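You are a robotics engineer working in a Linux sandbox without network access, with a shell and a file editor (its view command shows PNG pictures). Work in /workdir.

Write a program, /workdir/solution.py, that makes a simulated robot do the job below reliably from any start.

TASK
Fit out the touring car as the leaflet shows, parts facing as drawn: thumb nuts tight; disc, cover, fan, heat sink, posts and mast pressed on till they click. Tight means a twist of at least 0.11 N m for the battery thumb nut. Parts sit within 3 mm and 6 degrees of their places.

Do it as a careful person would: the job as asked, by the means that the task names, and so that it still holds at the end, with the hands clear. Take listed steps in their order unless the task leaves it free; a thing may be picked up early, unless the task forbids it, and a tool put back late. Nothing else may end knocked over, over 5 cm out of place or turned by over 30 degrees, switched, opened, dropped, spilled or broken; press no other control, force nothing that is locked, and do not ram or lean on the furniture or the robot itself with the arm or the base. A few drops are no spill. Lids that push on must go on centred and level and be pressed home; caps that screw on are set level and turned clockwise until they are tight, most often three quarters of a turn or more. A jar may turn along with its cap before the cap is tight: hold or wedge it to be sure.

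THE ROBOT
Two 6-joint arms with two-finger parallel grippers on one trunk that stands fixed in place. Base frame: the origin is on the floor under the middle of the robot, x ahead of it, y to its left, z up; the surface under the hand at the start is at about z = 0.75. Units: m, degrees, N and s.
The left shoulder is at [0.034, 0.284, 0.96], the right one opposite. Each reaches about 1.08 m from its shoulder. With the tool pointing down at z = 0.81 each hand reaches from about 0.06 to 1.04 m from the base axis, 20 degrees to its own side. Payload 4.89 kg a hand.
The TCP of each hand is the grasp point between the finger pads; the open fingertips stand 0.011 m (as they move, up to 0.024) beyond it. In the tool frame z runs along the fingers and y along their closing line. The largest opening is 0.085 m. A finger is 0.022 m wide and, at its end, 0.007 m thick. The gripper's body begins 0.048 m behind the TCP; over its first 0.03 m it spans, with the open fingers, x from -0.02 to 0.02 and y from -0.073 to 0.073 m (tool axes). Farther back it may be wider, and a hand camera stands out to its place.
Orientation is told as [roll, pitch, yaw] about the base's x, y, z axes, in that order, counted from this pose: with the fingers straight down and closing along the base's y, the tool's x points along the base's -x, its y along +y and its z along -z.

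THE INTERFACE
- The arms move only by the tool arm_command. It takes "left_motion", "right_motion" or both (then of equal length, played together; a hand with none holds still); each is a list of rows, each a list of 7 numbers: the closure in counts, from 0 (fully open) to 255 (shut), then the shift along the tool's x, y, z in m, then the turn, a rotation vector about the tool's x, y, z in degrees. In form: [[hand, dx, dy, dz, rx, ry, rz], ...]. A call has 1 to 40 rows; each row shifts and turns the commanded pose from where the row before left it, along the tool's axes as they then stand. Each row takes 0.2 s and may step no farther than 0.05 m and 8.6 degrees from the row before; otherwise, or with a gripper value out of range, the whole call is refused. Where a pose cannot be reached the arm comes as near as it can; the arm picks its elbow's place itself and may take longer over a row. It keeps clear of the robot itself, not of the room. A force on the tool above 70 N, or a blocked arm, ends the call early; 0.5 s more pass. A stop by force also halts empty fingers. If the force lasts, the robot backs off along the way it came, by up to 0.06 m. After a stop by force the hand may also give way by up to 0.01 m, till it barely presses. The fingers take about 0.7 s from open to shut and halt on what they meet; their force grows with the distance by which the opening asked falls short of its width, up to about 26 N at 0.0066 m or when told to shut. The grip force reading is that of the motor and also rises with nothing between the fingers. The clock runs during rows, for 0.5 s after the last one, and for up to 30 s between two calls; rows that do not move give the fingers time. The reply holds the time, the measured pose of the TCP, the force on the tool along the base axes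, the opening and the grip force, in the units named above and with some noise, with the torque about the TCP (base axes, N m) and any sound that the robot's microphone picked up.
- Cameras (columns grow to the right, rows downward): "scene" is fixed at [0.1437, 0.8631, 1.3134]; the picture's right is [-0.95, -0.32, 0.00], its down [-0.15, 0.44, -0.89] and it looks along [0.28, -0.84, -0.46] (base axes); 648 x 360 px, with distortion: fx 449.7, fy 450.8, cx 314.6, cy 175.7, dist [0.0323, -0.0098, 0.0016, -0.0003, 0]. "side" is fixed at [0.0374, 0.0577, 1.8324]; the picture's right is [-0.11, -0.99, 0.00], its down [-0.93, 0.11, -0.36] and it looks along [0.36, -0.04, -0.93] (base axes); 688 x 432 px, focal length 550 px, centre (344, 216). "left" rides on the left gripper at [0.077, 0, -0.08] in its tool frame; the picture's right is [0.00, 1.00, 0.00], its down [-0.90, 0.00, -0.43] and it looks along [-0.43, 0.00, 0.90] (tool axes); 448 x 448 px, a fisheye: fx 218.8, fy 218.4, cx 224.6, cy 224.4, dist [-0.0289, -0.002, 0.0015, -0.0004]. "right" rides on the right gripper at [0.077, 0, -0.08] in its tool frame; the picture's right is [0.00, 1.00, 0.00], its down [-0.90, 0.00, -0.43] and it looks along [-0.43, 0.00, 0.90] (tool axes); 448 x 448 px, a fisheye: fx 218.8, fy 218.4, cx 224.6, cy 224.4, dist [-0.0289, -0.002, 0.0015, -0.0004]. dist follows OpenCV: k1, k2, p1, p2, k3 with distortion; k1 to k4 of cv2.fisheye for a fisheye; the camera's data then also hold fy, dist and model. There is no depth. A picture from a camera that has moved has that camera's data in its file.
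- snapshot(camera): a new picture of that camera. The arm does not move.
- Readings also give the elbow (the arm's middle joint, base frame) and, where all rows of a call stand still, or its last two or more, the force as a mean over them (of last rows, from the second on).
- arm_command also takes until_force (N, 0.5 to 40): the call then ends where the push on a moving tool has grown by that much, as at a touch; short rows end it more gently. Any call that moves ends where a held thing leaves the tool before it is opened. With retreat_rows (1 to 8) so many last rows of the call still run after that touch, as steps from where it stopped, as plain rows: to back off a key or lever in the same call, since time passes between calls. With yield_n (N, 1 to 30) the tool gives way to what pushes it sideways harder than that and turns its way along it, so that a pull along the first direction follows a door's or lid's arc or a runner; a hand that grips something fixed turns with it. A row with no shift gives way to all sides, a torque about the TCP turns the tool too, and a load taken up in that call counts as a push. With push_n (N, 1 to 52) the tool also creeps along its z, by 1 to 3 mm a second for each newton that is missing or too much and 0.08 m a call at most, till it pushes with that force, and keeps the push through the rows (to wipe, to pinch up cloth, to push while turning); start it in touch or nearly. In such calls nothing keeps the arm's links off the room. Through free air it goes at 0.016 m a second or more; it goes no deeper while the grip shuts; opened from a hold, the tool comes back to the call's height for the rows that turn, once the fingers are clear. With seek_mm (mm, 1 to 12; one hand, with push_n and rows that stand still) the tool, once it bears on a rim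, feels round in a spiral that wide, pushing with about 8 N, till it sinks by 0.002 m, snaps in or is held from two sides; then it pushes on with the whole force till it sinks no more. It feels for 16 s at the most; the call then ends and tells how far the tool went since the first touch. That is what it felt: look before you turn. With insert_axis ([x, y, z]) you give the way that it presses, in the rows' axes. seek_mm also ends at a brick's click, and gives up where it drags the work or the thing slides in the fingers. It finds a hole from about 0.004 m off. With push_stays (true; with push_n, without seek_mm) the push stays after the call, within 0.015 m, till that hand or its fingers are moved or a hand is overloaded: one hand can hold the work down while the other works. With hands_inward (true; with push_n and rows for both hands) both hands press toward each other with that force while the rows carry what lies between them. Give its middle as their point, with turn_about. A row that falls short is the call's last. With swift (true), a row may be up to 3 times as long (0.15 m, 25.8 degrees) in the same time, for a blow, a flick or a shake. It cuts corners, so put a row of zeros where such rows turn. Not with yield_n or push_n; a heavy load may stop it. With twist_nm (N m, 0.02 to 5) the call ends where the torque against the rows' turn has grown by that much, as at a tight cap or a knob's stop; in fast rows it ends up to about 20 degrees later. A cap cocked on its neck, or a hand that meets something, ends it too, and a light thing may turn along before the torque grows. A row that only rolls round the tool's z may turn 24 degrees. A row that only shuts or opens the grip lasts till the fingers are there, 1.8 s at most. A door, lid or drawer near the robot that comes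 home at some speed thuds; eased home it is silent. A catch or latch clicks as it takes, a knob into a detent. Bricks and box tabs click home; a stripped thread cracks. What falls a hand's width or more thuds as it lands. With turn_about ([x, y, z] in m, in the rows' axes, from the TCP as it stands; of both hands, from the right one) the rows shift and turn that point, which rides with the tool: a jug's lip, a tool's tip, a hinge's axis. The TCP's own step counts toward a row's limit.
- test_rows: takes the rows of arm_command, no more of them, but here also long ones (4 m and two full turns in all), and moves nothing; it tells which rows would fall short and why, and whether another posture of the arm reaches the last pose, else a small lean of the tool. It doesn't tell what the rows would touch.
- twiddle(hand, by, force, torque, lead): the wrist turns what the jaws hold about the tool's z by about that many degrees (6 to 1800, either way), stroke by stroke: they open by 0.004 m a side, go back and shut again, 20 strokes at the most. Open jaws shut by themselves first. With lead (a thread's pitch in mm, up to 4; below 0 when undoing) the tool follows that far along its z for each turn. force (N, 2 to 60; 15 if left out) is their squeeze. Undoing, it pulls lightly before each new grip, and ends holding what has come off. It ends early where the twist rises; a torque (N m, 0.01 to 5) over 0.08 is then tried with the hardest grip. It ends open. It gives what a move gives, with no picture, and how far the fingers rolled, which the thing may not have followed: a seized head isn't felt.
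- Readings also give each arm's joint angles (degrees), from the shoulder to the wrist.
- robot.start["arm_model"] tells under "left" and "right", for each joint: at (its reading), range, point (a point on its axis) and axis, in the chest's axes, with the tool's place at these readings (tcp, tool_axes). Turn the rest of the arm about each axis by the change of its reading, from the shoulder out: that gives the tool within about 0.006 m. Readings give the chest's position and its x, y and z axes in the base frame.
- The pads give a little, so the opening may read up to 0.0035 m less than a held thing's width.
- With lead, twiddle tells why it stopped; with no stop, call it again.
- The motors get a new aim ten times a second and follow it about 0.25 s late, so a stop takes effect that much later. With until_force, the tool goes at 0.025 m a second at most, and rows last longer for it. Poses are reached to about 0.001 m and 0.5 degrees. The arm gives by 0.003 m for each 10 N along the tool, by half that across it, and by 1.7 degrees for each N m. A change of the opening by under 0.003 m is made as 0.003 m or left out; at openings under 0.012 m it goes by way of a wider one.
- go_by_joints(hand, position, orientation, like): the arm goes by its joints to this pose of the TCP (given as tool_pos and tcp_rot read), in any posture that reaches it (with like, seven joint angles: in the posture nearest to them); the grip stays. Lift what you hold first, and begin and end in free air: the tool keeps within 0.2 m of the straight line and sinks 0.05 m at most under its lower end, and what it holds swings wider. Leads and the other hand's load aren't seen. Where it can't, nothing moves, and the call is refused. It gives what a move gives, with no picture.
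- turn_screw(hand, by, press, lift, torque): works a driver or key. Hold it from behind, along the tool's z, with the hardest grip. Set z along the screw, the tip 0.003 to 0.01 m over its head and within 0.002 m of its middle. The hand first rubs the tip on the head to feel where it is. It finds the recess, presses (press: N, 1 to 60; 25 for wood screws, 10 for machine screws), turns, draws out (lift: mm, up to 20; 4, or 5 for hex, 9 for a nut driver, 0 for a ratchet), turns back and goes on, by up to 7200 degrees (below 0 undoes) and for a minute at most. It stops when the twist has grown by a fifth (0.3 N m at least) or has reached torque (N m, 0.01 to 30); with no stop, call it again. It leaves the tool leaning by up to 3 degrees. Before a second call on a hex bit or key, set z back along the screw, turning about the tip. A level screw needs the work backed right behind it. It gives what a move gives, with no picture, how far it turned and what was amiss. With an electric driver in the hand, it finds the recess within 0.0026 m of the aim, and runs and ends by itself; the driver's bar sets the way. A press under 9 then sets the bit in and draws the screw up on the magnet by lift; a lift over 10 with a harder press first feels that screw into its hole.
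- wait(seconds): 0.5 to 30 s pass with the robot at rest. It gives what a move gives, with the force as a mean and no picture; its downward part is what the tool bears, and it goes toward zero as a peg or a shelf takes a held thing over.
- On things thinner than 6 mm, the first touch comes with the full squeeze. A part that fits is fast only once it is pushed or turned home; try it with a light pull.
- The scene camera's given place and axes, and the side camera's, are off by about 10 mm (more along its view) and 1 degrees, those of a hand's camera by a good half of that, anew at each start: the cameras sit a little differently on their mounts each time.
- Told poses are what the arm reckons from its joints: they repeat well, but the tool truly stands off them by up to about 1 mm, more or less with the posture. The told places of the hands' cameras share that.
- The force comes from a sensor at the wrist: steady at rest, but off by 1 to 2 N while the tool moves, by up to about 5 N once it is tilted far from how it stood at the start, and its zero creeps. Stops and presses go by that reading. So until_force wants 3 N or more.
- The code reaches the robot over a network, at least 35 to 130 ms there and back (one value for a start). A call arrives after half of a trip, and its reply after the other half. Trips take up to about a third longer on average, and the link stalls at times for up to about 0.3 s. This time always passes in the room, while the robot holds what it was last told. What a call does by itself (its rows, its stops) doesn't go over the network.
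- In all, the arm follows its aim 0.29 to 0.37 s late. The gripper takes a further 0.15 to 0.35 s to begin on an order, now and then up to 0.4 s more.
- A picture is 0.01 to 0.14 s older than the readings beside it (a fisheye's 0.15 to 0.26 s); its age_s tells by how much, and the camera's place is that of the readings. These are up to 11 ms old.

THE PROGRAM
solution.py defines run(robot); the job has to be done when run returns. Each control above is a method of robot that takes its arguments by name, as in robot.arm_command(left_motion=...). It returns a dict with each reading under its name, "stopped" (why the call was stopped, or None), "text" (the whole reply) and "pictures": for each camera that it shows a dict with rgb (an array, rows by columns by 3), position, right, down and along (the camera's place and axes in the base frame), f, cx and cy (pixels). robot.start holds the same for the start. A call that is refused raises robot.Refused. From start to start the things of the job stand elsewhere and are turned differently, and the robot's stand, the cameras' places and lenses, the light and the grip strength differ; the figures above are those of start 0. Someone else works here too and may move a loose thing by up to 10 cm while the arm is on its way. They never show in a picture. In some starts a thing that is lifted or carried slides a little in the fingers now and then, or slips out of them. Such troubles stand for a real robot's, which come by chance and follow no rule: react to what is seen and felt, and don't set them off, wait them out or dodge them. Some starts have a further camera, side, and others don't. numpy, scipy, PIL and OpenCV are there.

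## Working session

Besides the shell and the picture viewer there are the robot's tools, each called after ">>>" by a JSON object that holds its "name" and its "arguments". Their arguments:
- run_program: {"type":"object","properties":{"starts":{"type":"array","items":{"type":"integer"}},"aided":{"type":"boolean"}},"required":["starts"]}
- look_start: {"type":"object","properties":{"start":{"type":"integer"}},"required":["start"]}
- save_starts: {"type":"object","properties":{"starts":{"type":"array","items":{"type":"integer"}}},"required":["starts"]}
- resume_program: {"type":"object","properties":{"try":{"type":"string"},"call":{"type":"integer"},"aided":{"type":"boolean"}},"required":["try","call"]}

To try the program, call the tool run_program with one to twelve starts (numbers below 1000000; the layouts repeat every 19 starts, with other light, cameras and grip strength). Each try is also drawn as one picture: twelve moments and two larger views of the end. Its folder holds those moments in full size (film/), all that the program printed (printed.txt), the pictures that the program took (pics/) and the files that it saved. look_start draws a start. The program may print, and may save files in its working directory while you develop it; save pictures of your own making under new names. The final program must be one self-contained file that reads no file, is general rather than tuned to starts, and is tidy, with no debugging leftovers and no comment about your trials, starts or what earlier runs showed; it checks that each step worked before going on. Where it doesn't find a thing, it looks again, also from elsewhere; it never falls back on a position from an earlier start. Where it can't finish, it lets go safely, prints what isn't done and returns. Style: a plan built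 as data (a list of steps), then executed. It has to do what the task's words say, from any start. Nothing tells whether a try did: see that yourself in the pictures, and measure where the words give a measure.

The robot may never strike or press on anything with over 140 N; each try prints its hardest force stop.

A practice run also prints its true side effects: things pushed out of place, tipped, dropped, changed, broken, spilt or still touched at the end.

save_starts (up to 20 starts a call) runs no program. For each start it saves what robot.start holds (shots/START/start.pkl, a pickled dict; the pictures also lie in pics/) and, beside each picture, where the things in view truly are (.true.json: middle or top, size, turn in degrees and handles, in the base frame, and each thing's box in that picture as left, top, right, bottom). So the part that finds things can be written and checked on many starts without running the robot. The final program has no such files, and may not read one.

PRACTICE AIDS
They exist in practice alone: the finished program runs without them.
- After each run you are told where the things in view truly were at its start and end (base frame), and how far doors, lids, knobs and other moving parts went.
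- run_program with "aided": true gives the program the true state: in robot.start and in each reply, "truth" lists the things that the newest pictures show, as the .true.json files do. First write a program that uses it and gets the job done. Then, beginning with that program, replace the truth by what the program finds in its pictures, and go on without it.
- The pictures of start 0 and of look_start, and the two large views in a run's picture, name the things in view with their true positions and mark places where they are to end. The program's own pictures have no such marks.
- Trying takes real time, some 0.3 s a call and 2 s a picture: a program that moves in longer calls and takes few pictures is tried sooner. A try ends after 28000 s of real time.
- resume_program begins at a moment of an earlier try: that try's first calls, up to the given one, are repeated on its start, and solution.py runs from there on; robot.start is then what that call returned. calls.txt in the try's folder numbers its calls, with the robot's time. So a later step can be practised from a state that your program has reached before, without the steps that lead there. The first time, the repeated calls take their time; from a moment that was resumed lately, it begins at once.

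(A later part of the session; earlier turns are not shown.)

```bash
cd /workdir; cat src/50_planning.py src/52_grips.py
```

```text
# ---------------------------------------------------------------------------------------------
# Keeping clear: the scene as points, routes and viewpoints
# ---------------------------------------------------------------------------------------------

# From and to which distance round the hand's goal the scene is sampled, and how finely.
CLOUD_LEVELS = (0, 48, 1.5), (48, 115, 4.0), (115, 330, 10.0)
# How far a route may rise, and how far it may draw in towards the shoulder.
DETOURS = sorted(product(range(0, 280, 20), (0, 70, 150)), key=sum)
ARM_RADIUS = 68.0


@dataclass(eq=False)
class Part:
    """One part, where and how plainly it was last seen, and the finds, grips and lifts that came to nothing."""
    kind: Kind
    pose: np.ndarray = None
    plain: bool = False
    fitted: bool = False
    mirages: list = field(default_factory=list)
    bad_grips: list = field(default_factory=list)
    snags: list = field(default_factory=list)

    @property
    def place(self):
        return self.pose[:3, 3]


@dataclass
class Scene:
    parts: list
    leaflet: np.ndarray = None

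    def things(self, without=None):
        """Everything that stands on the bench, as solids with their poses."""
        fixed = [(CAR, SAME), (FIXTURES, SAME), (BIN, SAME), (LEAFLET, self.leaflet)]
        loose = [(part.kind.solid, part.pose) for part in self.parts if part is not without]
        return [(solid, pose) for solid, pose in fixed + loose if pose is not None]

    def cloud(self, centre, without=None, levels=CLOUD_LEVELS):
        """Points on the bench and its things, the sparser the farther they are from a centre."""
        (x0, x1), (y0, y1) = BOARD
        points = [moved(pose, solid.cloud) for solid, pose in self.things(without)] + [WALL.cloud]
        points += [np.linspace((*a, 0), (*b, 0), 600) for a, b in
                   (((x0, y0), (x1, y0)), ((x0, y1), (x1, y1)), ((x0, y0), (x0, y1)), ((x1, y0), (x1, y1)))]
        points, chosen = np.vstack(points), []
        for near, far, step in levels:
            steps = np.arange(-far, far, step)
            floor = centre + np.stack(np.meshgrid(steps, steps, [0]), -1).reshape(-1, 3)
            floor[:, 2] = ground(floor)
            ring = np.vstack([points, floor])
            distance = length(ring - centre)
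            ring = ring[(distance >= near) & (distance < far)]
            chosen.append(ring[np.unique(np.floor(ring / step) @ (1, 2e3, 4e6), return_index=True)[1]])
        return np.vstack(chosen).astype(np.float32)

    def tops(self, without=None):
        """A floor that has the broad tops of the things as well, for points that are not far below them."""
        heights = np.full((700, 500), TABLE_TOP, np.float32)

        def cells(points):
            return tuple(np.int32(points[..., i] / 2 + size / 2).clip(0, size - 1)
                         for i, size in enumerate(heights.shape))

        for solid, pose in self.things(without):
            if solid not in (BIN, LEAFLET):
                points = moved(pose, solid.cloud)
                np.maximum.at(heights, cells(points), points[:, 2])
        heights = cv2.erode(cv2.dilate(heights, np.ones((2, 2))), np.ones((4, 4)))

        def floor(points):
            top = heights[cells(points)]
            return np.maximum(np.where(points[..., 2] > top - 15, top, TABLE_TOP), ground(points))

        return floor


def headroom(tool, cloud, blocks, margin):
    """How far the hand can advance from a pose before it comes within a margin of a cloud."""
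    x, y, z = moved(inverse(tool).astype(np.float32), cloud).T
    y, least = np.abs(y), np.inf
    near = (np.abs(x) < 115) & (y < 90)
    x, y, z = x[near], y[near], z[near]
    for x0, x1, y0, y1, front, extra in blocks.tolist():
        room = margin + extra
        inside = (x > x0 - room) & (x < x1 + room) & (y > y0 - room) & (y < y1 + room)
        least = min(least, z[inside].min(initial=np.inf) - front - min(margin, 1 + margin ** 2 / 12) - extra)
    return least


def gap(solid, pose, cloud):
    """How far a solid stays from a cloud, up to 10 mm; below zero if it reaches into it."""
    near = cloud[length(cloud - pose[:3, 3]) < solid.radius + 10]
    return solid.clearance(moved(inverse(pose), near)).min(initial=10)


def lean_of(tool):
    """The tilt that takes a hand from pointing straight down to this pose, as a rotation vector."""
    axis = np.cross(-Z, tool[:3, 2])
    return unit(axis) * np.degrees(np.arctan2(length(axis), -tool[2, 2]))


def spin_of(tool):
    return signed_angle(-X, (turn(lean_of(tool), -1) @ tool)[:3, 0], Z)


def hand_pose(place, spin, lean=(0, 0, 0)):
    return placed(turn(lean) @ turn(Z, spin) @ HAND_DOWN, place)


def raised(pose, height):
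    return shift(z=height) @ pose


def sweep(start, end, spin):
    """Poses from one to another, close together, the hand spinning by so many degrees."""
    leans, first = np.array([lean_of(start), lean_of(end)]), spin_of(start)
    count = max(length(end[:3, 3] - start[:3, 3]) / 22, np.hypot(spin, length(leans[1] - leans[0])) / 8, 1)
    return [hand_pose(start[:3, 3] + share * (end - start)[:3, 3], first + share * spin,
                      leans[0] + share * (leans[1] - leans[0]))
            for share in np.linspace(0, 1, int(np.ceil(count)) + 1)[1:]]


class Planner:
    """Finds poses and ways for one arm that keep it off the scene, the wall and the other arm."""

    def __init__(self, scene, arm, other):
        self.scene, self.arm, self.other, self.barred = scene, arm, other, []

    def joints(self, tool, beside=None, slack=7):
        """The joint angles for a pose in which the arm's links are free, or None."""
        posture = self.arm.posture(tool, slack)
        if posture is None:
            return None
        angles, (elbow, forearm, wrist) = posture
        links = np.vstack([np.linspace(elbow, forearm, 5), (forearm + wrist) / 2, wrist])
        gaps = [links[:, 0] - WALL_X, links[:, 2] - 40, BIN.clearance(links),
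                TRUNK.clearance(moved(inverse(self.arm.base), links))]
        if self.scene.leaflet is not None:
            gaps.append(LEAFLET.clearance(moved(inverse(self.scene.leaflet), links)))
        if beside is not None:
            gaps.append(length(np.vstack([links, tool[:3, 3]])[:, None] - beside) - ARM_RADIUS)
        return angles if min(map(np.min, gaps)) > ARM_RADIUS else None

    def other_links(self):
        tool = self.other.tool
        elbow, forearm, wrist = self.other.posture(tool, slack=-4)[1]
        return np.vstack([np.linspace(elbow, forearm, 5), np.linspace(wrist, tool[:3, 3], 4),
                          (tool @ self.other.mount)[:3, 3]])

    def route(self, goal, opening=None, load=None, before=()):
        """The lowest free way to a pose, after another way. A load is a part with the hand's pose in its frame."""
        start, opening = before[-1] if before else self.arm.tool, self.arm.opening if opening is None else opening
        blocks = hand_blocks(opening, opening)
        middle = (start[:3, 3] + goal[:3, 3]) / 2
        reach = length(goal[:3, 3] - middle) + 330
        cloud = self.scene.cloud(middle, load and load[0], [(0, reach, 7.0)])
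        beside, last = self.other_links(), self.joints(goal, slack=4)
        first = self.joints(start, slack=4) if before else self.arm.angles
        if first is None or last is None:
            raise Trouble("the pose is out of reach")
        expected = (last - first) @ (self.arm.linkage.axes[:, 2] * (1, 0, 0, 0, 0, 1))
        spin = wrapped(spin_of(goal) - spin_of(start), expected)

        def is_clear(pose, margin):
            return (self.joints(pose, beside, 4) is not None and headroom(pose, cloud, blocks, margin) >= 0
                    and (not load or gap(load[0].kind.solid, pose @ inverse(load[1]), cloud) >= margin))

        def free(way, margin):
            aways = [min(length(pose[:3, 3] - end[:3, 3]) for end in (start, goal)) for pose in way]
            return all(away <= 3 or is_clear(pose, min(margin, away / 3)) for pose, away in zip(way, aways))

        def above(end, height, inward):
            back = (self.arm.shoulder - end[:3, 3]) * (1, 1, 0)
            return shift(*inward * (length(back) > 560) * unit(back) + max(height - end[2, 3], 0) * Z) @ end

        def ways():
            direct = sweep(start, goal, spin)
            if free(direct, 10):
                yield direct
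            for margin, (rise, inward) in product((10, 1), DETOURS):
                up, over = (above(end, min(start[2, 3], goal[2, 3]) + rise, inward) for end in (start, goal))
                legs = sweep(start, up, 0), sweep(up, over, spin), sweep(over, goal, 0)
                if free(legs[2], margin) and free(legs[0], margin) and free(legs[1], 10):
                    yield sum(legs if margin > 1 else [leg + leg[-1:] * 2 for leg in legs], [])

        for way in islice(ways(), 0, 16, 3):
            if self.arm.can_follow([*before, *way]):
                return way
        raise Trouble("there is no free way")

    def approach(self, goal, opening, standoff):
        """A free way to a pose from which the hand can advance straight to a goal."""
        for more in (0, 30, 70, 120):
            with suppress(Trouble):
                way = self.route(goal @ shift(z=-standoff - more), opening)
                if self.arm.can_follow(way + [goal]):
                    return way
        raise Trouble("there is no free way")

    def way_out(self, part, grip, step=4.0):
        """The way to lift a gripped part by. It goes aside where the part or the hand would brush something."""
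        solid, pose, blocks = part.kind.solid, grip.take @ inverse(grip.hold), hand_blocks(grip.width, grip.width)
        cloud = self.scene.cloud(pose[:3, 3], part)
        near = cloud[cloud[:, 2] > moved(pose, solid.corners)[:, 2].min() + 1]
        near = near[length((near - pose[:3, 3])[:, :2]) < solid.radius + 85]
        before, room = solid.clearance(moved(inverse(pose), near)) - 0.5, headroom(grip.take, cloud, blocks, 0.3)

        def rub(offset):
            """How much nearer than a safe gap things come to the part, and tenfold how far they reach into it."""
            close = length(near - offset - pose[:3, 3]) < solid.radius + 5
            after = solid.clearance(moved(inverse(pose), near[close] - offset))
            hand = min(min(room, 0) - 0.5 - headroom(shift(*offset) @ grip.take, cloud, blocks, 0.3), 5)
            return ((np.minimum(before[close], 5) - after).max(initial=0)
                    + 10 * (np.minimum(before[close], -0.5) - after).max(initial=max(hand, 0))
                    + 10 * sum(length(pose[:3, 3] + offset - snag) < 10 for snag in part.snags))

        queue, done = [(0, 0, [(0, 0, 0)])], set()
        while True:
            _, cost, cells = heappop(queue)
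            offset = step * np.array(cells[-1])
            if cells[-1] in done or length(offset[:2]) > 80:
                continue
            if offset[2] > 90 or offset[2] > 44 and gap(solid, shift(*offset) @ pose, cloud) > 8:
                return [shift(*step * np.array(cell)) @ grip.take for cell in cells]
            done.add(cells[-1])
            cost, (x, y, z) = cost + rub(offset), cells[-1]
            for move in product((-1, 0, 1), (-1, 0, 1), (0, 1)):
                total, cell = cost + length(np.array(move)), (x + move[0], y + move[1], z + move[2])
                heappush(queue, (total - 2 * cell[2], total, cells + [cell]))

    def effort(self, tool, angles):
        """What it takes to get to a pose with these joint angles, in about seconds."""
        return np.abs(angles - self.arm.angles).max() / 40 + length(tool[:3, 3] - self.arm.tool[:3, 3]) / 400

    def viewpoints(self, target, size, nearest, slants, part):
        """Hand poses that show a place of some size, or a part there, from no nearer than a distance."""
        cloud = self.scene.cloud(target, levels=[(0, 130, 5.0), (130, 430, 10.0)])
        screens = self.scene.things(part)
        blocks, beside = hand_blocks(WIDE_OPEN, WIDE_OPEN), self.other_links()
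        sight, found = turn(Y, -18)[:3, 2], []
        spots = target + size * np.array([0 * X, X / 2, -X / 2, Y / 2, -Y / 2])
        for spin, slant in product(range(0, 360, 30), slants):
            facing = turn(Z, spin) @ HAND_DOWN @ turn(Y, 18 - slant)
            for distance in nearest + np.array([0, 18, 40, 70, 110, 170]):
                tool = placed(facing, target - facing[:3, :3] @ (distance * sight + CAMERA_MOUNT[:3, 3]))
                angles = self.joints(tool, beside) if headroom(tool, cloud, blocks, 9) > 3 else None
                if angles is not None:
                    eye = (tool @ CAMERA_MOUNT)[:3, 3]
                    found.append(Viewpoint(tool, angles, eye, 1 - hidden(eye, spots, screens).mean()))
                    break
        return found


@dataclass(eq=False)
class Viewpoint:
    tool: np.ndarray
    angles: np.ndarray
    eye: np.ndarray
    in_sight: float


# ---------------------------------------------------------------------------------------------
# Choosing grips
# ---------------------------------------------------------------------------------------------

# The room between each finger and the part, the margin round the hand, and what that stance costs.
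STANCES = (5.0, 3.0, 0.0), (3.5, 1.5, 0.6), (2.2, 0.6, 1.8)
# The most that the hand may lean and roll, the least share of a full grip, and the least opening it goes to directly.
STEEPEST, MOST_ROLL, LEAST_FIRM, LEAST_OPENING = 66.0, 50.0, 0.22, 12.5
# The offsets of the pads along a handle, and the angles at which the fingers may meet it.
ASIDES, SKEWS = range(-14, 15, 2), (0, 8, -8, 15, -15, 22, -22)
# How far above its goal a part is brought through free air, and how far the open hand then draws back.
HOVER, RETREAT = 42.0, 28.0


class Hold:
    """A way to put the pads on a handle: the tool's frame when the fingertips are at its middle."""

    def __init__(self, kind, handle, frame):
        self.kind, self.handle, self.width = kind, handle, handle.width
        self.frame = handle.frame @ frame @ shift(z=-fingertip(handle.width))

    @property
    def patch(self):
        """Points of the handle in the tool's frame."""
        return moved(inverse(self.frame), self.handle.points)

    @cached_property
    def deepest(self):
        """How far the hand can advance before it meets the part itself or has the whole handle."""
        blocks = hand_blocks(self.width, self.width + 2 * STANCES[0][0])
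        blocks[:5, 2] += 1.2
        whole = min(self.patch[:, 2].max() - fingertip(self.width) + 3, 14)
        return min(headroom(self.frame, self.kind.solid.cloud, blocks, 1.0), whole)

    def slack(self, frame):
        """How much wider than the handle the fingers have to be to pass the part in another frame."""
        x, y, z = moved(inverse(frame), self.kind.solid.cloud).T
        passed = (np.abs(x) < PAD_WIDTH / 2 + 1) & (z < fingertip(self.width) + self.deepest)
        return 2 * np.abs(y[passed]).max(initial=self.width / 2) - self.width

    @cached_property
    def least_looseness(self):
        return self.looseness(self.deepest)

    def looseness(self, advance, least=LEAST_FIRM):
        """What speaks against the grip at some depth: a small patch, or one far from the part's middle."""
        patch = self.patch
        inward, behind = PAD_WIDTH / 2 - np.abs(patch[:, 0]), fingertip(self.width) + advance - patch[:, 2]
        depths = np.min([inward, behind, PAD_LENGTH - behind, (inward + behind - 2.6) / np.sqrt(2)], 0)
        covered, (wide, high) = np.clip((depths - 0.5) / 2.5, 0, 1), self.handle.size
        firm = covered.mean() * high / 11 if self.handle.round else np.sqrt(covered.mean() * wide * high) / 14
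        if firm < least:
            return np.inf
        middle = covered @ patch / covered.sum()
        return 1.5 / min(firm, 1) - 1.5 + length(moved(self.frame, middle)[:2]) / 12 + abs(middle[0]) / 20


@lru_cache(maxsize=2)
def holds_of(kind, spare):
    handles = kind.handles + kind.spare_handles * spare
    holds = [Hold(kind, handle, turn(Y, angle) @ flip @ shift(aside)) for handle, angle, flip, aside in
             product(handles, range(0, 360, 15), TWO_WAYS, ASIDES)]
    return np.array(holds), np.array([hold.frame[:3, :3] for hold in holds])


def slant(directions):
    """The angle between some directions and straight down."""
    return np.degrees(np.arccos(np.clip(-directions[..., 2], -1, 1)))


def awkwardness(tools, leeway=0):
    """What it costs to hold the hand turned in these ways."""
    slants, rolls = slant(tools[..., :3, 2]), np.abs(slant(tools[..., :3, 1]) - 90)
    return np.where((slants < STEEPEST + leeway) & (rolls < MOST_ROLL + leeway), slants / 60 + rolls / 30, np.inf)


def tilt_of(kind, rotations):
    """How far a part is from standing as it does on the car, whichever way it faces."""
    ups = np.array([like[:3, 2] for like in kind.fits])
    return np.degrees(np.arccos(np.clip((rotations[..., 2, :3] @ ups.T).max(-1), -1, 1)))


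def askew(kind, rotations):
    """How far a part is from lying flat on one of its sides."""
    ups = rotations[..., 2, :3]
    if kind.axis is None:
        return np.degrees(np.arccos(np.abs(ups).max(-1).clip(0, 1)))
    slope = np.degrees(np.arcsin(np.abs(ups @ kind.axis).clip(0, 1)))
    return slope if kind.lettering else np.minimum(slope, 90 - slope)


class OnSeat:
    """The ways to bring a part to its seat: in each of its like turns, and let go at each of some heights."""

    def __init__(self, kind, seat, heights):
        self.poses = np.array([raised(seat @ like, height) for height in heights for like in kind.fits])
        self.place = seat[:3, 3]

    def costs(self, frames):
        early = self.poses[:, 2, 3] - self.poses[0, 2, 3]
        return 2 * awkwardness(self.poses[:, None, :3, :3] @ frames) + early[:, None] / 5

    def pose(self, way, hold):
        return self.poses[way]


class OnSpot:
    """The ways to set a part down at a free place, the cheaper the nearer it gets to standing as on the car."""

    LEANS = [turn(Y, angle) for angle in range(-45, 61, 15)] + [turn(X, 45), turn(X, -45)]
    DETOUR = 14

    def __init__(self, planner, part, pose, place):
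        self.kind, self.place, self.tilt, self.ruled_out = part.kind, place, tilt_of(part.kind, pose), []
        corners, skin = part.kind.solid.corners, part.kind.solid.skin(1.5)[0]
        foot = corners[corners[:, 2] < corners[:, 2].min() + 1]
        height = np.average(skin[:, 2], weights=skin[:, 6]) - foot[:, 2].min()
        tipping = np.degrees(np.arctan(np.ptp(foot[:, :2], axis=0).min() / 2 / height))
        self.tipping = 5 if part.kind.lettering else 0.74 * tipping
        ways = list(product((0.3, 2.5, 5)[:2 + (self.tipping > 20)], self.LEANS, ANY_WAY[::2]))
        self.drops = np.array([drop for drop, _, _ in ways])
        self.tools = np.array([spin @ HAND_DOWN @ lean for _, lean, spin in ways])

        cloud, blocks = planner.scene.cloud(place, part), hand_blocks(10, 45)
        leaning = [placed(spin @ turn(Y, 60) @ HAND_DOWN @ turn(Z, 180), place + 8 * Z) @ shift(z=-35)
                   for spin in ANY_WAY]
        shut = np.array([headroom(tool, cloud, blocks, 3) < 0 or planner.joints(tool) is None for tool in leaning])
        self.cramped = 2.0 * shut + 1.0 * np.roll(shut, 1) + 1.0 * np.roll(shut, -1)

    def costs(self, frames):
        """A part that is left on its side should point to where the hand can lean for the next grip."""
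        kind = self.kind
        rotations = self.tools[:, None, :3, :3].astype(np.float32) @ np.float32(frames).transpose(0, 2, 1)
        tilts, skews = tilt_of(kind, rotations), askew(kind, rotations)
        headings = np.round(np.degrees(np.arctan2(rotations[..., 1, 2], rotations[..., 0, 2])) / 15).astype(int)
        facing = (rotations[..., 0, :] @ np.array([like[:3, 0] for like in kind.fits]).T).max(-1)
        ahead = 3 + tilts / 12 + self.DETOUR * (tilts > self.tilt - 25) + (tilts > 50) * self.cramped[headings]
        costs = np.select([tilts < self.tipping, (skews < 12) | (np.abs(tilts - self.tilt) < 10)],
                          [0.7 * (1 - facing), ahead], np.inf)
        axes = [2] if kind.axis is not None and not kind.lettering else [0, 2]
        for pose in self.ruled_out:
            costs += 10 * ((rotations * pose[:3, :3]).sum(-2)[..., axes].min(-1) > 0.92)
        return costs + skews / 12 + (awkwardness(self.tools) + self.drops / 4)[:, None]

    def pose(self, way, hold):
        pose = placed(self.tools[way] @ inverse(hold.frame), self.place)
        return raised(pose, self.drops[way] + self.place[2] - moved(pose, self.kind.solid.corners)[:, 2].min())


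@dataclass
class Grip:
    """How a part is moved: the tool's pose as it takes it and in the part's frame, the openings, and the goal."""
    take: np.ndarray
    hold: np.ndarray
    width: float
    opening: float
    release: float
    goal: np.ndarray
    seats: bool
    cost: float
    leads_on: bool = False

    @property
    def put(self):
        return self.goal @ self.hold


def choose_grip(planner, part, pose, target, daring=False, skew=0, budget=3000):
    """The best grip that takes a part from a pose to a target, or None.

    A daring grip may be shallow and lean far. Skewed fingers turn the part as they shut.
    """
    firm, leeway = (LEAST_FIRM / 2.5, 20) if daring else (LEAST_FIRM, 0)
    clouds = [planner.scene.cloud(place, part) for place in (pose[:3, 3], target.place)]
    since, known, best = planner.arm.angles, {}, None

    def headrooms(end, tool, width, slack=0):
        """How far the hand can advance from a pose in each stance, and its joint angles there."""
        key = end, width, *tool.round(1).ravel().tolist()
        if key not in known:
            rooms = [headroom(tool, clouds[end], hand_blocks(width, width + 2 * room + slack), margin)
                     for room, margin, _ in STANCES]
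            barred = any(length((tool - other)[:3, 3]) < 35 and angle_between(tool, other) < 10
                         for other in planner.barred)
            known[key] = rooms, planner.joints(tool) if rooms[-1] > -12 and not barred else None
        return known[key]

    holds, frames = holds_of(part.kind, daring)
    tools = pose[:3, :3] @ frames
    failures = sum((tools * tool[:3, :3]).sum((1, 2)) > 2.85 for tool in part.bad_grips)
    costs = awkwardness(tools, leeway) + 3 * failures ** 2
    holds, frames, costs = (values[np.isfinite(costs)] for values in (holds, frames, costs))
    costs = costs + np.repeat(target.costs(frames[::len(ASIDES)]), len(ASIDES), 1)
    for index in np.flatnonzero(np.isfinite(costs).any(0)):
        costs[:, index] += holds[index].least_looseness
    blocked, hopeful = set(), np.flatnonzero(np.isfinite(costs))
    for way, index in zip(*np.unravel_index(hopeful[np.argsort(costs.flat[hopeful], kind="stable")], costs.shape)):
        hold, cost = holds[index], costs[way, index]
        if cost >= (best.cost if best else np.inf) or len(known) > budget:
            break
        if index in blocked:
            continue
        tips = shift(*moved(pose @ hold.frame, fingertip(hold.width) * Z))
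        start = tips @ turn(Z, skew) @ inverse(tips) @ pose @ hold.frame
        slack = skew and hold.slack(inverse(pose) @ start)
        takes, first = headrooms(0, start, hold.width, slack)
        if first is None or hold.looseness(min(hold.deepest, takes[-1]), firm) == np.inf:
            blocked.add(index)
            continue
        goal = target.pose(way, hold)
        puts, last = headrooms(1, goal @ hold.frame, hold.width)
        if last is None:
            continue
        cost += (np.abs(first - since).max() + np.abs(last - first).max()) / 1500 - hold.least_looseness
        for (take, (room, _, cramp)), (put, (release, _, pinch)) in product(zip(takes, STANCES), zip(puts, STANCES)):
            advance = min(hold.deepest, take, put)
            total = cost + cramp + pinch + hold.looseness(advance, firm) + slack / 5
            if total < (best.cost if best else np.inf):
                openings = (max(hold.width + more, LEAST_OPENING) for more in (2 * room + slack, 2 * release))
                best = Grip(start @ shift(z=advance), hold.frame @ shift(z=advance), hold.width, *openings,
                            goal, isinstance(target, OnSeat), total)
    return best


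def free_spots(planner, part):
    """Places on an arm's side of the board that have much room round them and are near a part, the best first."""
    columns = (-100, 380) if planner.arm.side == "left" else (-380, 100)
    spots = plan_grid(np.arange(*columns, 10), np.arange(*BOARD[1], 10), 0).reshape(-1, 3)
    spots = spots[within(spots, BOARD, part.kind.solid.radius + 12)]
    points = np.vstack([moved(pose, solid.cloud[::6]) for solid, pose in planner.scene.things(part)])
    rooms = np.array([(length(points[:, :2] - spot[:2]) - 0.3 * points[:, 2]).min() for spot in spots])
    merits, chosen = np.minimum(rooms, part.kind.solid.radius + 60) - length(spots - part.place) / 25, []
    for index in np.argsort(-merits):
        if not chosen or rooms[index] > part.kind.solid.radius + 8 and min(length(spots[index] - chosen)) > 70:
            chosen.append(spots[index])
    return chosen[:3]


def plan_move(planner, part, seat, moves):
    """The grip that brings a part to its seat or, where that is awkward, to a place that it can go on from."""
    direct = choose_grip(planner, part, part.pose, seat)
    if direct and direct.cost < 6 + 3 * moves:
        return direct

    def leads_on(pose, place):
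        if tilt_of(part.kind, pose) < 50:
            upright = placed(turn(Z, signed_angle(X, pose[:3, 0], Z)), place)
            return bool(choose_grip(planner, part, raised(upright, -part.kind.solid.corners[:, 2].min()), seat))
        onward = (choose_grip(planner, part, pose, seat)
                  or choose_grip(planner, part, pose, OnSpot(planner, part, pose, place)))
        return bool(onward) and onward.cost < 22

    fallback = None
    for place in free_spots(planner, part):
        spot = OnSpot(planner, part, part.pose, place)
        for _ in range(3):
            grip = choose_grip(planner, part, part.pose, spot)
            if grip is None:
                break
            if direct and direct.cost < grip.cost + 2:
                return direct
            grip.leads_on = leads_on(grip.goal, place)
            if grip.leads_on:
                return grip
            fallback = fallback or grip
            spot.ruled_out.append(grip.goal)
    return direct or fallback


def plan_rescue(planner, part):
    """A daring grip that brings a part out of a corner into the open, or None."""
    spot = OnSpot(planner, part, part.pose, free_spots(planner, part)[0])
    grips = [choose_grip(planner, part, part.pose, spot, True, skew) for skew in SKEWS]
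    return min(filter(None, grips), key=lambda grip: grip.cost, default=None)


def standoff_for(part, grip):
    """How far back from a grip the fingertips are clear of the part."""
    depth = fingertip(grip.width) - moved(inverse(grip.hold), part.kind.solid.corners)[:, 2].min()
    return min(depth, 40) + 12


def retreat(tool, distance=RETREAT):
    """The way by which the open hand leaves a part: back along the fingers, a halt, and up."""
    back = tool @ shift(z=-distance)
    return [back, back, raised(back, 30)]


def rehearse(planner, part, grip):
    """Whether the arm has ways to a grip, on to its goal and away. An end that it cannot get to is barred."""
    end = grip.take
    with suppress(Trouble):
        way = planner.approach(grip.take, grip.opening, standoff_for(part, grip))
        way += [grip.take, *planner.way_out(part, grip)]
        if planner.joints(way[-1]) is not None and planner.arm.can_follow(way):
            end = grip.put
            way += planner.route(raised(grip.put, HOVER), grip.width, (part, grip.hold), way)
            way.append(grip.put)
            away = retreat(grip.put)
            if planner.arm.posture(away[-1], 0) and all(map(planner.arm.can_follow, (way, way + away))):
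                return True
    planner.barred.append(end)
    note("  barred", "take" if end is grip.take else "put", show_pose(end))
    return False


def find_grip(planner, part, seat, moves):
    """The best grip for the next move of a part that the arm can carry out, or None."""
    planner.barred.clear()
    for _ in range(12):
        grip = plan_move(planner, part, seat, moves) or plan_rescue(planner, part)
        if grip is None or rehearse(planner, part, grip):
            return grip
    return None


def presses(planner, part, depth):
    """Poses in which the shut fingertips touch the middle of a part's top and can go on down, the best first."""
    above = part.place + 100 * Z
    top = above - Z * part.kind.solid.cast(moved(inverse(part.pose), above), -part.pose[2:3, :3])[0][0]
    cloud, blocks, found = planner.scene.cloud(top, part), hand_blocks(0, 0), []
    leans = [0 * X] + [angle * spin[:3, 0] for angle in (12, 25) for spin in ANY_WAY[::3]]
    for lean, spin in product(leans, range(0, 360, 30)):
        tool = hand_pose(top, spin, lean) @ shift(z=-fingertip(0))
        angles = planner.joints(tool)
        if angles is not None and headroom(raised(tool, -depth), cloud, blocks, 2) > 0:
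            found.append((length(lean) / 3 + planner.effort(tool, angles), tool))
    return [tool for _, tool in sorted(found, key=lambda entry: entry[0])]
```

```bash
cd /workdir; cat src/60_cell.py src/70_skills.py
```

```text
# ---------------------------------------------------------------------------------------------
# The work cell: getting about and looking
# ---------------------------------------------------------------------------------------------

PARKS = {"left": hand_pose((380, 500, 1150), 0), "right": hand_pose((330, -350, 1170), 0)}
SURVEY_COLUMNS = {"left": (0, 140, 270, 380), "right": (-140, -280, -420)}
SURVEY_ROWS = (200, 40, -150)


class Cell:
    """Both arms and what they know of the bench. One arm works while the other is parked."""

    def __init__(self, robot, scene):
        self.robot, self.scene = robot, scene
        self.arms = [Arm(robot, side) for side in ("left", "right")]
        self.planners = {arm: Planner(scene, arm, other) for arm, other in (self.arms, self.arms[::-1])}
        self.parked, self.sighted = set(), list(self.arms)

    @property
    def snaps(self):
        return sum(arm.snaps for arm in self.arms)

    @property
    def time(self):
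        return max(arm.reading["t"] for arm in self.arms)

    def park(self, arm):
        if arm not in self.parked:
            arm.follow(self.planners[arm].route(arm.base @ PARKS[arm.side]))
            self.parked.add(arm)

    def call_up(self, arm):
        """Give an arm the bench to itself."""
        self.park(self.planners[arm].other)
        self.parked.discard(arm)
        return self.planners[arm]

    def nearest_arm(self, place):
        return self.sighted[-1 if place[0] < -100 else 0]

    def set_opening(self, arm, opening):
        """Open or shut the empty hand, higher up if there is no room for that where it is."""
        if abs(arm.opening - opening) > 1:
            tool, blocks = arm.tool, hand_blocks(*sorted((max(arm.opening, 0), opening)))
            cloud = self.scene.cloud(tool[:3, 3])
            rise = next((rise for rise in range(0, 120, 15) if headroom(raised(tool, rise), cloud, blocks, 4) > 0), 0)
            if rise:
                arm.follow([raised(tool, rise)], 15)
            arm.set_opening(opening)

    def look(self, arm, target, size, nearest, count, slants, part=None):
        """Pictures of a place from directions that differ, are open and are easy to get to."""
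        planner, views = self.call_up(arm), []
        self.set_opening(arm, WIDE_OPEN)
        choices = planner.viewpoints(np.asarray(target, float), size, nearest, slants, part)

        def merit(choice):
            sight = unit(choice.eye - target)
            apart = min([length(sight - unit(view.eye - target)) for view in views], default=0)
            return (4 * choice.in_sight + 3 * min(apart, 0.9) - length(choice.eye - target) / 60
                    - 0.25 * planner.effort(choice.tool, choice.angles))

        while choices and len(views) < count:
            choice = max(choices, key=merit)
            choices.remove(choice)
            try:
                way = planner.route(choice.tool)
            except Trouble:
                continue
            arm.follow(way)
            views.append(arm.picture())
        return views

    def overlook(self, arm, offset=0):
        """Pictures of an arm's share of the table."""
        columns = SURVEY_COLUMNS[arm.side]
        if len(self.sighted) == 1:
            columns = sorted(sum(SURVEY_COLUMNS.values(), ()))
        return [view for index, x in enumerate(columns) for y in SURVEY_ROWS[::(-1) ** index]
                for view in self.look(arm, (x + offset, y - offset / 2, 0), 30, 215, 1, (18,))]

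    def get_bearings(self):
        """Find the bench and the leaflet, calibrate the cameras and look for all the parts."""
        first = [View(self.robot.start["pictures"][arm.side], arm) for arm in self.arms]
        glares = [(view.rgb.min(2) > 250).mean() for view in first]
        first = [view for view, glare in zip(first, glares) if glare < 0.15 or glare == min(glares)]
        self.sighted, base = [view.arm for view in first], inverse(rough_bench(first))
        for arm in self.arms:
            arm.base = base
        self.scene.leaflet, survey = find_leaflet(first), []
        for arm in self.sighted:
            views = self.look(arm, (0, 20, 42), 60, 200, 6, (8, 30))
            calibrate_roughly(arm, views)
            self.scene.leaflet = find_leaflet(first + views)
            views += self.overlook(arm)
            agreement = calibrate_finely(arm, views)
            note(f"{arm.side} agreement {agreement:.2f} glare {glares}")
            if agreement > 0.45:
                arm.palette = Palette(views, self.scene.things())
                survey += views
        self.sighted = [arm for arm in self.sighted if arm.palette]
        if not self.sighted:
            raise Trouble("the cameras do not show the car")
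        for arm in self.arms:
            if arm not in self.sighted:
                arm.base = self.sighted[0].base
        find_parts(self.scene, survey)

    def close_up(self, arm, part):
        """A finder with pictures of the place where a part is thought to be, or None if that is out of sight."""
        radius, things = part.kind.solid.radius, self.scene.things(part)
        floor = ground if part.place[2] < DECK_TOP else self.scene.tops(part)
        for looker in sorted(self.sighted, key=lambda other: other is not arm):
            views = self.look(looker, part.place, radius, 95 + 0.6 * radius, 3, (15, 45), part)
            KEEP("close", part, views)
            if len(views) > 1:
                return Finder(part.kind, [Evidence(view, things) for view in views], things, floor)
        return None

    def inspect(self, arm, part, trusted):
        """Measure a part's pose from close by, and tell whether it is there. A trusted pose is favoured."""
        finder = self.close_up(arm, part)
        if finder is None:
            return False
        fit = finder.locate(part.pose)
        if trusted:
            near = finder.polish(part.pose, (1.2, 0.8, 0.8), doubt=(1, 1, 1, 2, 2, 2))
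            note(f"  near {near.support:.2f} {near.score:.0f} free {fit.support:.2f} {fit.score:.0f}")
            if near.support > SEEN and (near.score > fit.score - 30 or overlaps(part.kind, fit.pose, finder.things)):
                fit = near
        note(f"  seen {fit.support:.2f} odds {fit.odds / (fit.pixels + 1):.1f} {show_pose(fit.pose)}")
        if fit.support < SEEN:
            return False
        part.plain = fit.support > PLAIN
        part.pose = squared(part.kind, nearest_like(part.kind, fit.pose, part.pose))
        if part.kind.lettering:
            part.pose = lettered(part.kind, part.pose, [witness.view for witness in finder.evidence])
        return True

    def search(self, part):
        """Look for a part round the place where it was, keeping clear of that, and then all over the table."""
        last, tops = part.pose, self.scene.tops(part)

        def sweeps():
            if last is not None:
                arm, middle = self.nearest_arm(last[:3, 3]), last[:3, 3] * (1, 1, 0)
                yield [view for side in (X + Y, Y - X, -X - Y, X - Y)
                       for view in self.look(arm, middle + 45 * side, 30, 200, 1, (18,))], SEARCH_ROUNDS[:4]
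            offset = RANDOM.uniform(-50, 50)
            yield [view for arm in self.sighted for view in self.overlook(arm, offset)], SEARCH_ROUNDS

        for views, rounds in sweeps():
            KEEP("search", part, views)
            part.pose = None
            for floor in (tops, ground):
                find_parts(self.scene, views, floor, rounds)
                if part.pose is not None:
                    return
            part.pose = last
        part.mirages.clear()
        raise Trouble("it is nowhere to be seen")


# ---------------------------------------------------------------------------------------------
# The plan
# ---------------------------------------------------------------------------------------------

@dataclass
class Joint:
    """How a part is fastened: how far above its seat it may stop before that, and the force that seeks it."""
    outcome: str
    resting: float
    highest: float
    force: float


LAID = Joint("seated", resting=0, highest=2.3, force=10)
CLICKED = Joint("clicked on", resting=0, highest=2.4, force=25)
SCREWED = Joint("tight", resting=5.3, highest=6.8, force=8)
CLICK_FORCE, NUT_TORQUE, NUT_PITCH = 34, 0.16, 0.8


@dataclass(eq=False)
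class Step:
    """A part's seat, how far above that it meets the car and may be let go, and the kinds that lie under it."""
    kind: Kind
    place: tuple
    joint: Joint
    entry: float
    early: float = 0
    after: tuple = ()

    def __str__(self):
        return f"the {self.kind.name} at x = {self.place[0]}, y = {self.place[1]} mm on the car"

    @property
    def seat(self):
        return shift(*self.place)

    def misfit(self, pose):
        """How far a pose is beside the seat, above it and turned from it."""
        offset, axis = pose[:3, 3] - self.place, self.kind.axis
        if axis is None or self.kind.lettering:
            angle = min(angle_between(pose @ like, SAME) for like in self.kind.fits)
        else:
            angle = tilt_of(self.kind, pose)
        return length(offset[:2]), offset[2], angle

    def is_home(self, pose, leeway=1.0):
        beside, above, angle = np.divide(self.misfit(pose), leeway)
        return beside < 2.5 and abs(above) < 2.2 and angle < (4 if self.kind.lettering else 5.5)

    def is_over(self, pose):
        beside, above, _ = self.misfit(pose)
        return beside < 4 and -3 < above < self.joint.highest + self.early + 1

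    def is_engaged(self, pose):
        return self.is_over(pose) and self.misfit(pose)[2] < 12


PLAN = [
    Step(MOTOR, (-73, 32, 47), LAID, entry=11),
    Step(CONTROLLER, (-25, 36, 39.5), LAID, entry=6),
    Step(RECEIVER, (21, 36, 37), LAID, entry=7),
    Step(SERVO, (72, 36, 49.5), LAID, entry=12),
    Step(HEAT_SINK, (-73, 32, 64.3), CLICKED, entry=8, after=(MOTOR,)),
    Step(FAN, (-25, 36, 52.8), CLICKED, entry=4, after=(CONTROLLER,)),
    Step(COVER, (21, 36, 42.7), CLICKED, entry=9, after=(RECEIVER,)),
    Step(DISC, (81.8, 36, 69.7), CLICKED, entry=6, after=(SERVO,)),
    Step(FOAM, (191.6, 0, 38), LAID, entry=31, early=10),
    Step(TRANSPONDER, (85, -36, 35), LAID, entry=4),
    Step(BATTERY, (0, -33, 41.5), LAID, entry=7),
    Step(PLATE, (184, 0, 53.3), LAID, entry=13, early=4, after=(FOAM,)),
    Step(STRAP, (0, -33, 60.3), LAID, entry=14, early=4, after=(BATTERY,)),
    Step(NUT, (60, -33, 62.7), SCREWED, entry=11, after=(STRAP,)),
    Step(NUT, (-60, -33, 62.7), SCREWED, entry=11, after=(STRAP,)),
    Step(MAST, (-87, -49, 71.8), CLICKED, entry=10),
    Step(POST, (184, 30, 73), CLICKED, entry=10, early=4, after=(PLATE,)),
    Step(POST, (184, -30, 73), CLICKED, entry=10, early=4, after=(PLATE,)),
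    Step(POST, (-150, 28, 98.7), CLICKED, entry=10, early=4),
    Step(POST, (-150, -28, 98.7), CLICKED, entry=10, early=4),
]


# ---------------------------------------------------------------------------------------------
# Fitting one part
# ---------------------------------------------------------------------------------------------

# When to give up on a part, and the robot's time in seconds after which nothing more is begun.
MOST_ROUNDS, MOST_TROUBLES, CLOSING_TIME = 18, 7, 9000
# The angle of the wrist's last joint from which it has room for long strokes on a nut.
WOUND_BACK = -80
# How far a light grip squashes a soft part.
LIGHT_SQUEEZE = 4


class Fitter:
    """Takes one part to its seat: looks at it, does what its pose calls for, and looks again."""

    def __init__(self, cell, step, part):
        self.cell, self.step, self.part, self.snaps = cell, step, part, cell.snaps
        self.arm = self.next_arm = None
        self.on_car = self.fast = self.tried_to_fasten = self.refused = False
        self.moves = self.seatings = self.misses = 0

    @property
    def clicked(self):
        return self.step.joint is CLICKED and self.cell.snaps > self.snaps

    def fit(self):
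        """Go on till the part is fitted, and tell whether it came to that."""
        troubles = 0
        for _ in range(MOST_ROUNDS):
            if troubles == MOST_TROUBLES or self.cell.time > CLOSING_TIME:
                break
            try:
                if self.clicked or self.advance():
                    return True
            except Exception as trouble:
                print(f"{self.part.kind.name}: {trouble}")
                note("  TROUBLE", trouble, "" if isinstance(trouble, Trouble) else traceback.format_exc()[-700:])
                troubles += 1
                self.get_clear(park=troubles > 1)
        return self.clicked

    def advance(self):
        """Look at the part and do the next thing for it; tell whether it is fitted."""
        step, part = self.step, self.part
        self.find()
        note("  misfit %.1f %.1f %.1f" % step.misfit(part.pose), "fast" if self.fast else "")
        if step.is_home(part.pose, 1 + 0.15 * max(self.seatings - 1, 0)) and (self.fast or step.joint is LAID):
            return True
        self.cell.call_up(self.arm)
        if step.is_engaged(part.pose) and not self.tried_to_fasten and (step.joint is not LAID or step.early):
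            fasten = self.screw if step.joint is SCREWED else self.press
            fasten()
            self.tried_to_fasten = True
        else:
            self.move()
        return False

    def find(self):
        """Measure the part's pose, after a search if it is not where it was, and call up an arm for it."""
        cell, part = self.cell, self.part
        for _ in range(3):
            if part.pose is not None:
                self.arm = self.next_arm if self.next_arm in cell.sighted else cell.nearest_arm(part.place)
                if self.misses > 1 and not part.plain:
                    part.mirages = [(part.place, part.kind.solid.radius)]
                elif cell.inspect(self.arm, part, self.on_car):
                    self.arm = self.next_arm or self.arm
                    return
                else:
                    part.mirages = part.mirages[-2:] + [(part.place, 8)]
            self.on_car, self.next_arm, self.misses = False, None, 0
            cell.search(part)
        raise Trouble("it cannot be made out")

    @property
    def planner(self):
        return self.cell.planners[self.arm]

    def swap_arms(self, reason):
        """Leave the next try to the other arm."""
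        self.next_arm = self.planner.other
        raise Trouble(reason)

    def move(self):
        """Carry the part to its seat, or to a place that is better to take it from."""
        arm, step, part = self.arm, self.step, self.part
        heights = step.joint.resting + np.linspace(0, step.early, 3 if step.early else 1)
        grip = find_grip(self.planner, part, OnSeat(part.kind, step.seat, heights), self.moves)
        self.misses += 1
        if grip is None:
            self.swap_arms(f"the {arm.side} hand has no room to grip it")
        note(f"  grip {self.arm.side} seats={grip.seats} c{grip.cost:.1f} {slant(grip.take[:3, 2]):.0f}/{slant(grip.put[:3, 2]):.0f} w{grip.width:.0f}+{grip.opening - grip.width:.0f}/{grip.release - grip.width:.0f} to {show_pose(grip.goal)}")
        self.on_car, self.next_arm = False, None
        part.bad_grips.append(grip.take)
        self.take(grip)
        origin = self.lift(grip)
        try:
            if grip.seats:
                self.insert(grip)
            else:
                self.set_down(grip, grip.goal)
        except Trouble:
            if self.holds(grip):
                arm.feel(raised(arm.tool, 25), force=7)
                self.set_down(grip, origin)
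                self.let_go(grip.opening)
            else:
                part.pose = arm.tool @ inverse(grip.hold)
                part.pose[2, 3] = self.cell.scene.tops(part)(part.place) + 8
            raise
        part.bad_grips.pop()
        self.moves += 1
        self.next_arm = arm if grip.seats or grip.leads_on else None
        self.let_go(grip.release)

    def holds(self, grip):
        squash = 15 if self.part.kind.soft else 3.6
        return self.arm.gripping and -squash < self.arm.opening - grip.width < 3

    def is_loose(self):
        """Whether the held part follows a light pull."""
        return self.arm.feel(raised(self.arm.tool, 4), force=4, stride=0.5) < 2

    def reach(self, tools, opening, standoff):
        """Bring the empty hand to where it can advance straight to the first of some poses that it can get to."""
        self.cell.set_opening(self.arm, opening)
        for tool in tools[:6]:
            try:
                way = self.planner.approach(tool, opening, standoff)
            except Trouble:
                continue
            self.arm.follow(way + [way[-1], tool @ shift(z=-standoff)])
            return tool
        return self.swap_arms(f"the {self.arm.side} hand cannot get to it")

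    def back_off(self, distance=RETREAT):
        self.arm.follow(retreat(self.arm.tool, distance), 8)

    def let_go(self, opening):
        self.arm.set_opening(opening)
        self.back_off()

    def take(self, grip):
        """Shut the fingers on the part, and take back the push that this puts on it.

        A soft part that would not go in is squeezed only lightly, so that its holes stay open.
        """
        arm = self.arm
        self.reach([grip.take], grip.opening, standoff_for(self.part, grip))
        if arm.feel(grip.take, force=6) > 3:
            note(f"  left {length((arm.tool - grip.take)[:3, 3]):.1f} at {show_pose(arm.tool)}")
            self.back_off()
            raise Trouble("the fingers met something on their way to it")
        before = arm.upthrust
        arm.set_opening(grip.width - LIGHT_SQUEEZE if self.part.kind.soft and self.refused and grip.seats else 0)
        note(f"  took: left {length((arm.tool - grip.take)[:3, 3]):.1f} width {arm.opening:.1f}/{grip.width:.1f} {arm.upthrust - before:.1f} f{arm.read('finger_force'):.1f}")
        if not self.holds(grip):
            self.let_go(grip.opening)
            raise Trouble("the fingers did not close on it")
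        self.misses, self.part.mirages = 0, []
        x, _, z, _, angle, _ = twist_between(grip.take, arm.tool)
        correction = shift(x, 0, z) @ turn(Y, angle)
        grip.take, grip.hold = grip.take @ correction, grip.hold @ correction
        if arm.upthrust > before + 1.5:
            arm.follow([raised(arm.tool, GIVE * (arm.upthrust - before))])
        KEEP_HAND(self, grip, "A")

    def lift(self, grip):
        """Lift the gripped part, gently enough to leave the car where it is; tell where it could be put back."""
        arm, step, part, start = self.arm, self.step, self.part, self.arm.tool
        seated = step.is_over(part.pose)
        way = [raised(start, 45)] if seated else self.planner.way_out(part, grip)[1:]
        note("  out", (way[-1] - start)[:3, 3]) if length((way[-1] - start)[:2, 3]) > 3 else None
        if seated and step.joint is not LAID and not self.is_loose():
            part.pose, self.tried_to_fasten = nearest_like(part.kind, part.pose, SAME), False
            self.fast |= step.joint is CLICKED and step.is_home(part.pose)
        elif arm.feel(*way, force=4.5 + part.kind.weight) > 8 and self.holds(grip):
            part.snags.append((arm.tool @ inverse(grip.hold))[:3, 3])
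            arm.feel(raised(arm.tool, (start - arm.tool)[2, 3]), force=3)
            part.pose = arm.tool @ inverse(grip.hold)
        else:
            self.fast = False
            return raised(way[-1], (grip.take - way[-1])[2, 3]) @ inverse(grip.hold)
        self.on_car = seated
        self.let_go(grip.opening)
        raise Trouble("it did not come free")

    def carry(self, grip, pose):
        """Bring the held part to a pose in free air."""
        arm = self.arm
        if self.holds(grip):
            arm.follow(self.planner.route(pose @ grip.hold, load=(self.part, grip.hold)))
        if not self.holds(grip):
            raise Trouble("it slipped out of the fingers")
        KEEP_HAND(self, grip, "B")

    def set_down(self, grip, pose):
        self.carry(grip, raised(pose, HOVER))
        self.arm.feel(pose @ grip.hold, force=3)
        note(f"  down: left {length((self.arm.tool - pose @ grip.hold)[:3, 3]):.1f}")
        self.part.pose = self.arm.tool @ inverse(grip.hold)

    def insert(self, grip):
        """Lower the held part into its seat by touch, and press it till it clicks if it is to."""
        arm, step, joint = self.arm, self.step, self.step.joint
        seat = placed(grip.goal, step.place)
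        early = grip.goal[2, 3] - step.place[2] - joint.resting

        def height():
            return (arm.tool @ inverse(grip.hold))[2, 3] - step.place[2]

        def is_in():
            return self.clicked or self.holds(grip) and height() < joint.highest + early

        self.carry(grip, raised(seat, max(HOVER, step.entry + 20)))
        for reach in (3, 6):
            arm.feel(raised(seat, step.entry + 4) @ grip.hold)
            arm.feel(raised(grip.put, -0.5 if early else -2), stride=2)
            note(f"  at {(arm.tool @ inverse(grip.hold))[:3, 3] - step.place} w{arm.opening:.1f} f{arm.read('finger_force'):.1f}")
            if self.holds(grip) and not is_in():
                arm.push(joint.force, seek_mm=reach)
                note(f"  at {(arm.tool @ inverse(grip.hold))[:3, 3] - step.place}")
            if is_in():
                break
            arm.feel(raised(arm.tool, max(step.entry + 8 - height(), 4)), force=7, stride=2)
            if not self.holds(grip):
                raise Trouble("it slipped out of the fingers")
        else:
            self.refused = True
            raise Trouble("it did not go in")
        if joint is CLICKED and not early and not self.clicked:
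            arm.push(joint.force + 3)
            if step.kind.slender and not self.clicked and self.holds(grip) and self.is_loose():
                raise Trouble("it did not click on")
        if early and not self.clicked and height() < early - 2:
            arm.feel(raised(arm.tool, early - height()))
        self.part.pose = raised(seat, joint.resting)
        self.on_car, self.tried_to_fasten = True, False
        self.seatings += 1

    def press(self):
        """Press the part home with the shut fingertips."""
        arm, step, part = self.arm, self.step, self.part
        tool = self.reach(presses(self.planner, part, max(step.misfit(part.pose)[1], 0) + 1), 0, 10)
        if arm.feel(raised(tool, -step.early - 4), stride=2) > 1.5:
            arm.push(CLICK_FORCE if step.joint is CLICKED else 6)
        note(f"  pressed {(arm.tool - tool)[:3, 3]}")
        part.pose, self.on_car = placed(part.pose, step.place), True
        self.back_off(12)

    def screw(self):
        """Turn a nut that sits on its stud till it is tight. One that has slid all the way down is upside down."""
        arm, step, part = self.arm, self.step, self.part
        tip = np.array([*step.place[:2], max(part.place[2], step.place[2]) - 3 + fingertip(16)])
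        postures = [(tool, self.planner.joints(tool)) for tool in (hand_pose(tip, spin) for spin in range(0, 360, 15))]
        postures = [(abs(angles[-1] - WOUND_BACK), tool) for tool, angles in postures if angles is not None]
        tool = self.reach([tool for _, tool in sorted(postures, key=lambda entry: entry[0])], 24, 20)
        if arm.feel(tool) < 3:
            for _ in range(4):
                stopped = arm.twiddle(1080, NUT_TORQUE, NUT_PITCH)
                note(f"  twiddled {(arm.tool - tool)[:3, 3]} {stopped}")
                if stopped or arm.tool[2, 3] - fingertip(16) < step.place[2] - 5.5:
                    self.fast = "torque asked for" in str(stopped)
                    break
            if self.fast:
                part.pose, self.on_car = placed(part.pose, step.place), True
            elif step.misfit(part.pose)[1] < step.joint.resting / 2:
                part.pose = part.pose @ turn(X, 180)
        self.let_go(24)

    def get_clear(self, park):
        """Set down what the hand may hold, and lift it off the work."""
        arm = self.arm
        if arm and arm not in self.cell.parked:
            with suppress(Trouble):
                if arm.gripping:
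                    arm.feel(raised(arm.tool, -150), force=3)
                    self.let_go(min(max(arm.opening + 8, LEAST_OPENING), WIDE_OPEN))
                arm.feel(raised(arm.tool, max(120 - arm.tool[2, 3], 5)), force=7)
                if park:
                    self.cell.park(arm)


# ---------------------------------------------------------------------------------------------
# The job
# ---------------------------------------------------------------------------------------------

def carry_out(cell, step):
    """Fit the nearest loose part of a step's kind, and tell whether that worked."""
    note(step.kind.name)
    part = min((part for part in cell.scene.parts if part.kind is step.kind and not part.fitted),
               key=lambda part: np.inf if part.pose is None else length(part.place - step.place))
    part.fitted = Fitter(cell, step, part).fit()
    return part.fitted


def run(robot):
    """Go through the plan in its order, and then once more through whatever is left of it."""
    cell, to_do = Cell(robot, Scene([Part(step.kind) for step in PLAN])), list(PLAN)
    try:
        cell.get_bearings()
        note("missing", [part.kind.name for part in cell.scene.parts if part.pose is None])
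        for step in PLAN * 2:
            if step in to_do and not any(other.kind in step.after for other in to_do) and carry_out(cell, step):
                to_do.remove(step)
                print(f"{step.joint.outcome}: {step}")
    except Exception as trouble:
        print(trouble)
    for arm in cell.arms:
        with suppress(Trouble):
            cell.park(arm)
    for step in to_do:
        print(f"not done: {step}")
    if not to_do:
        print("all parts are fitted")
```

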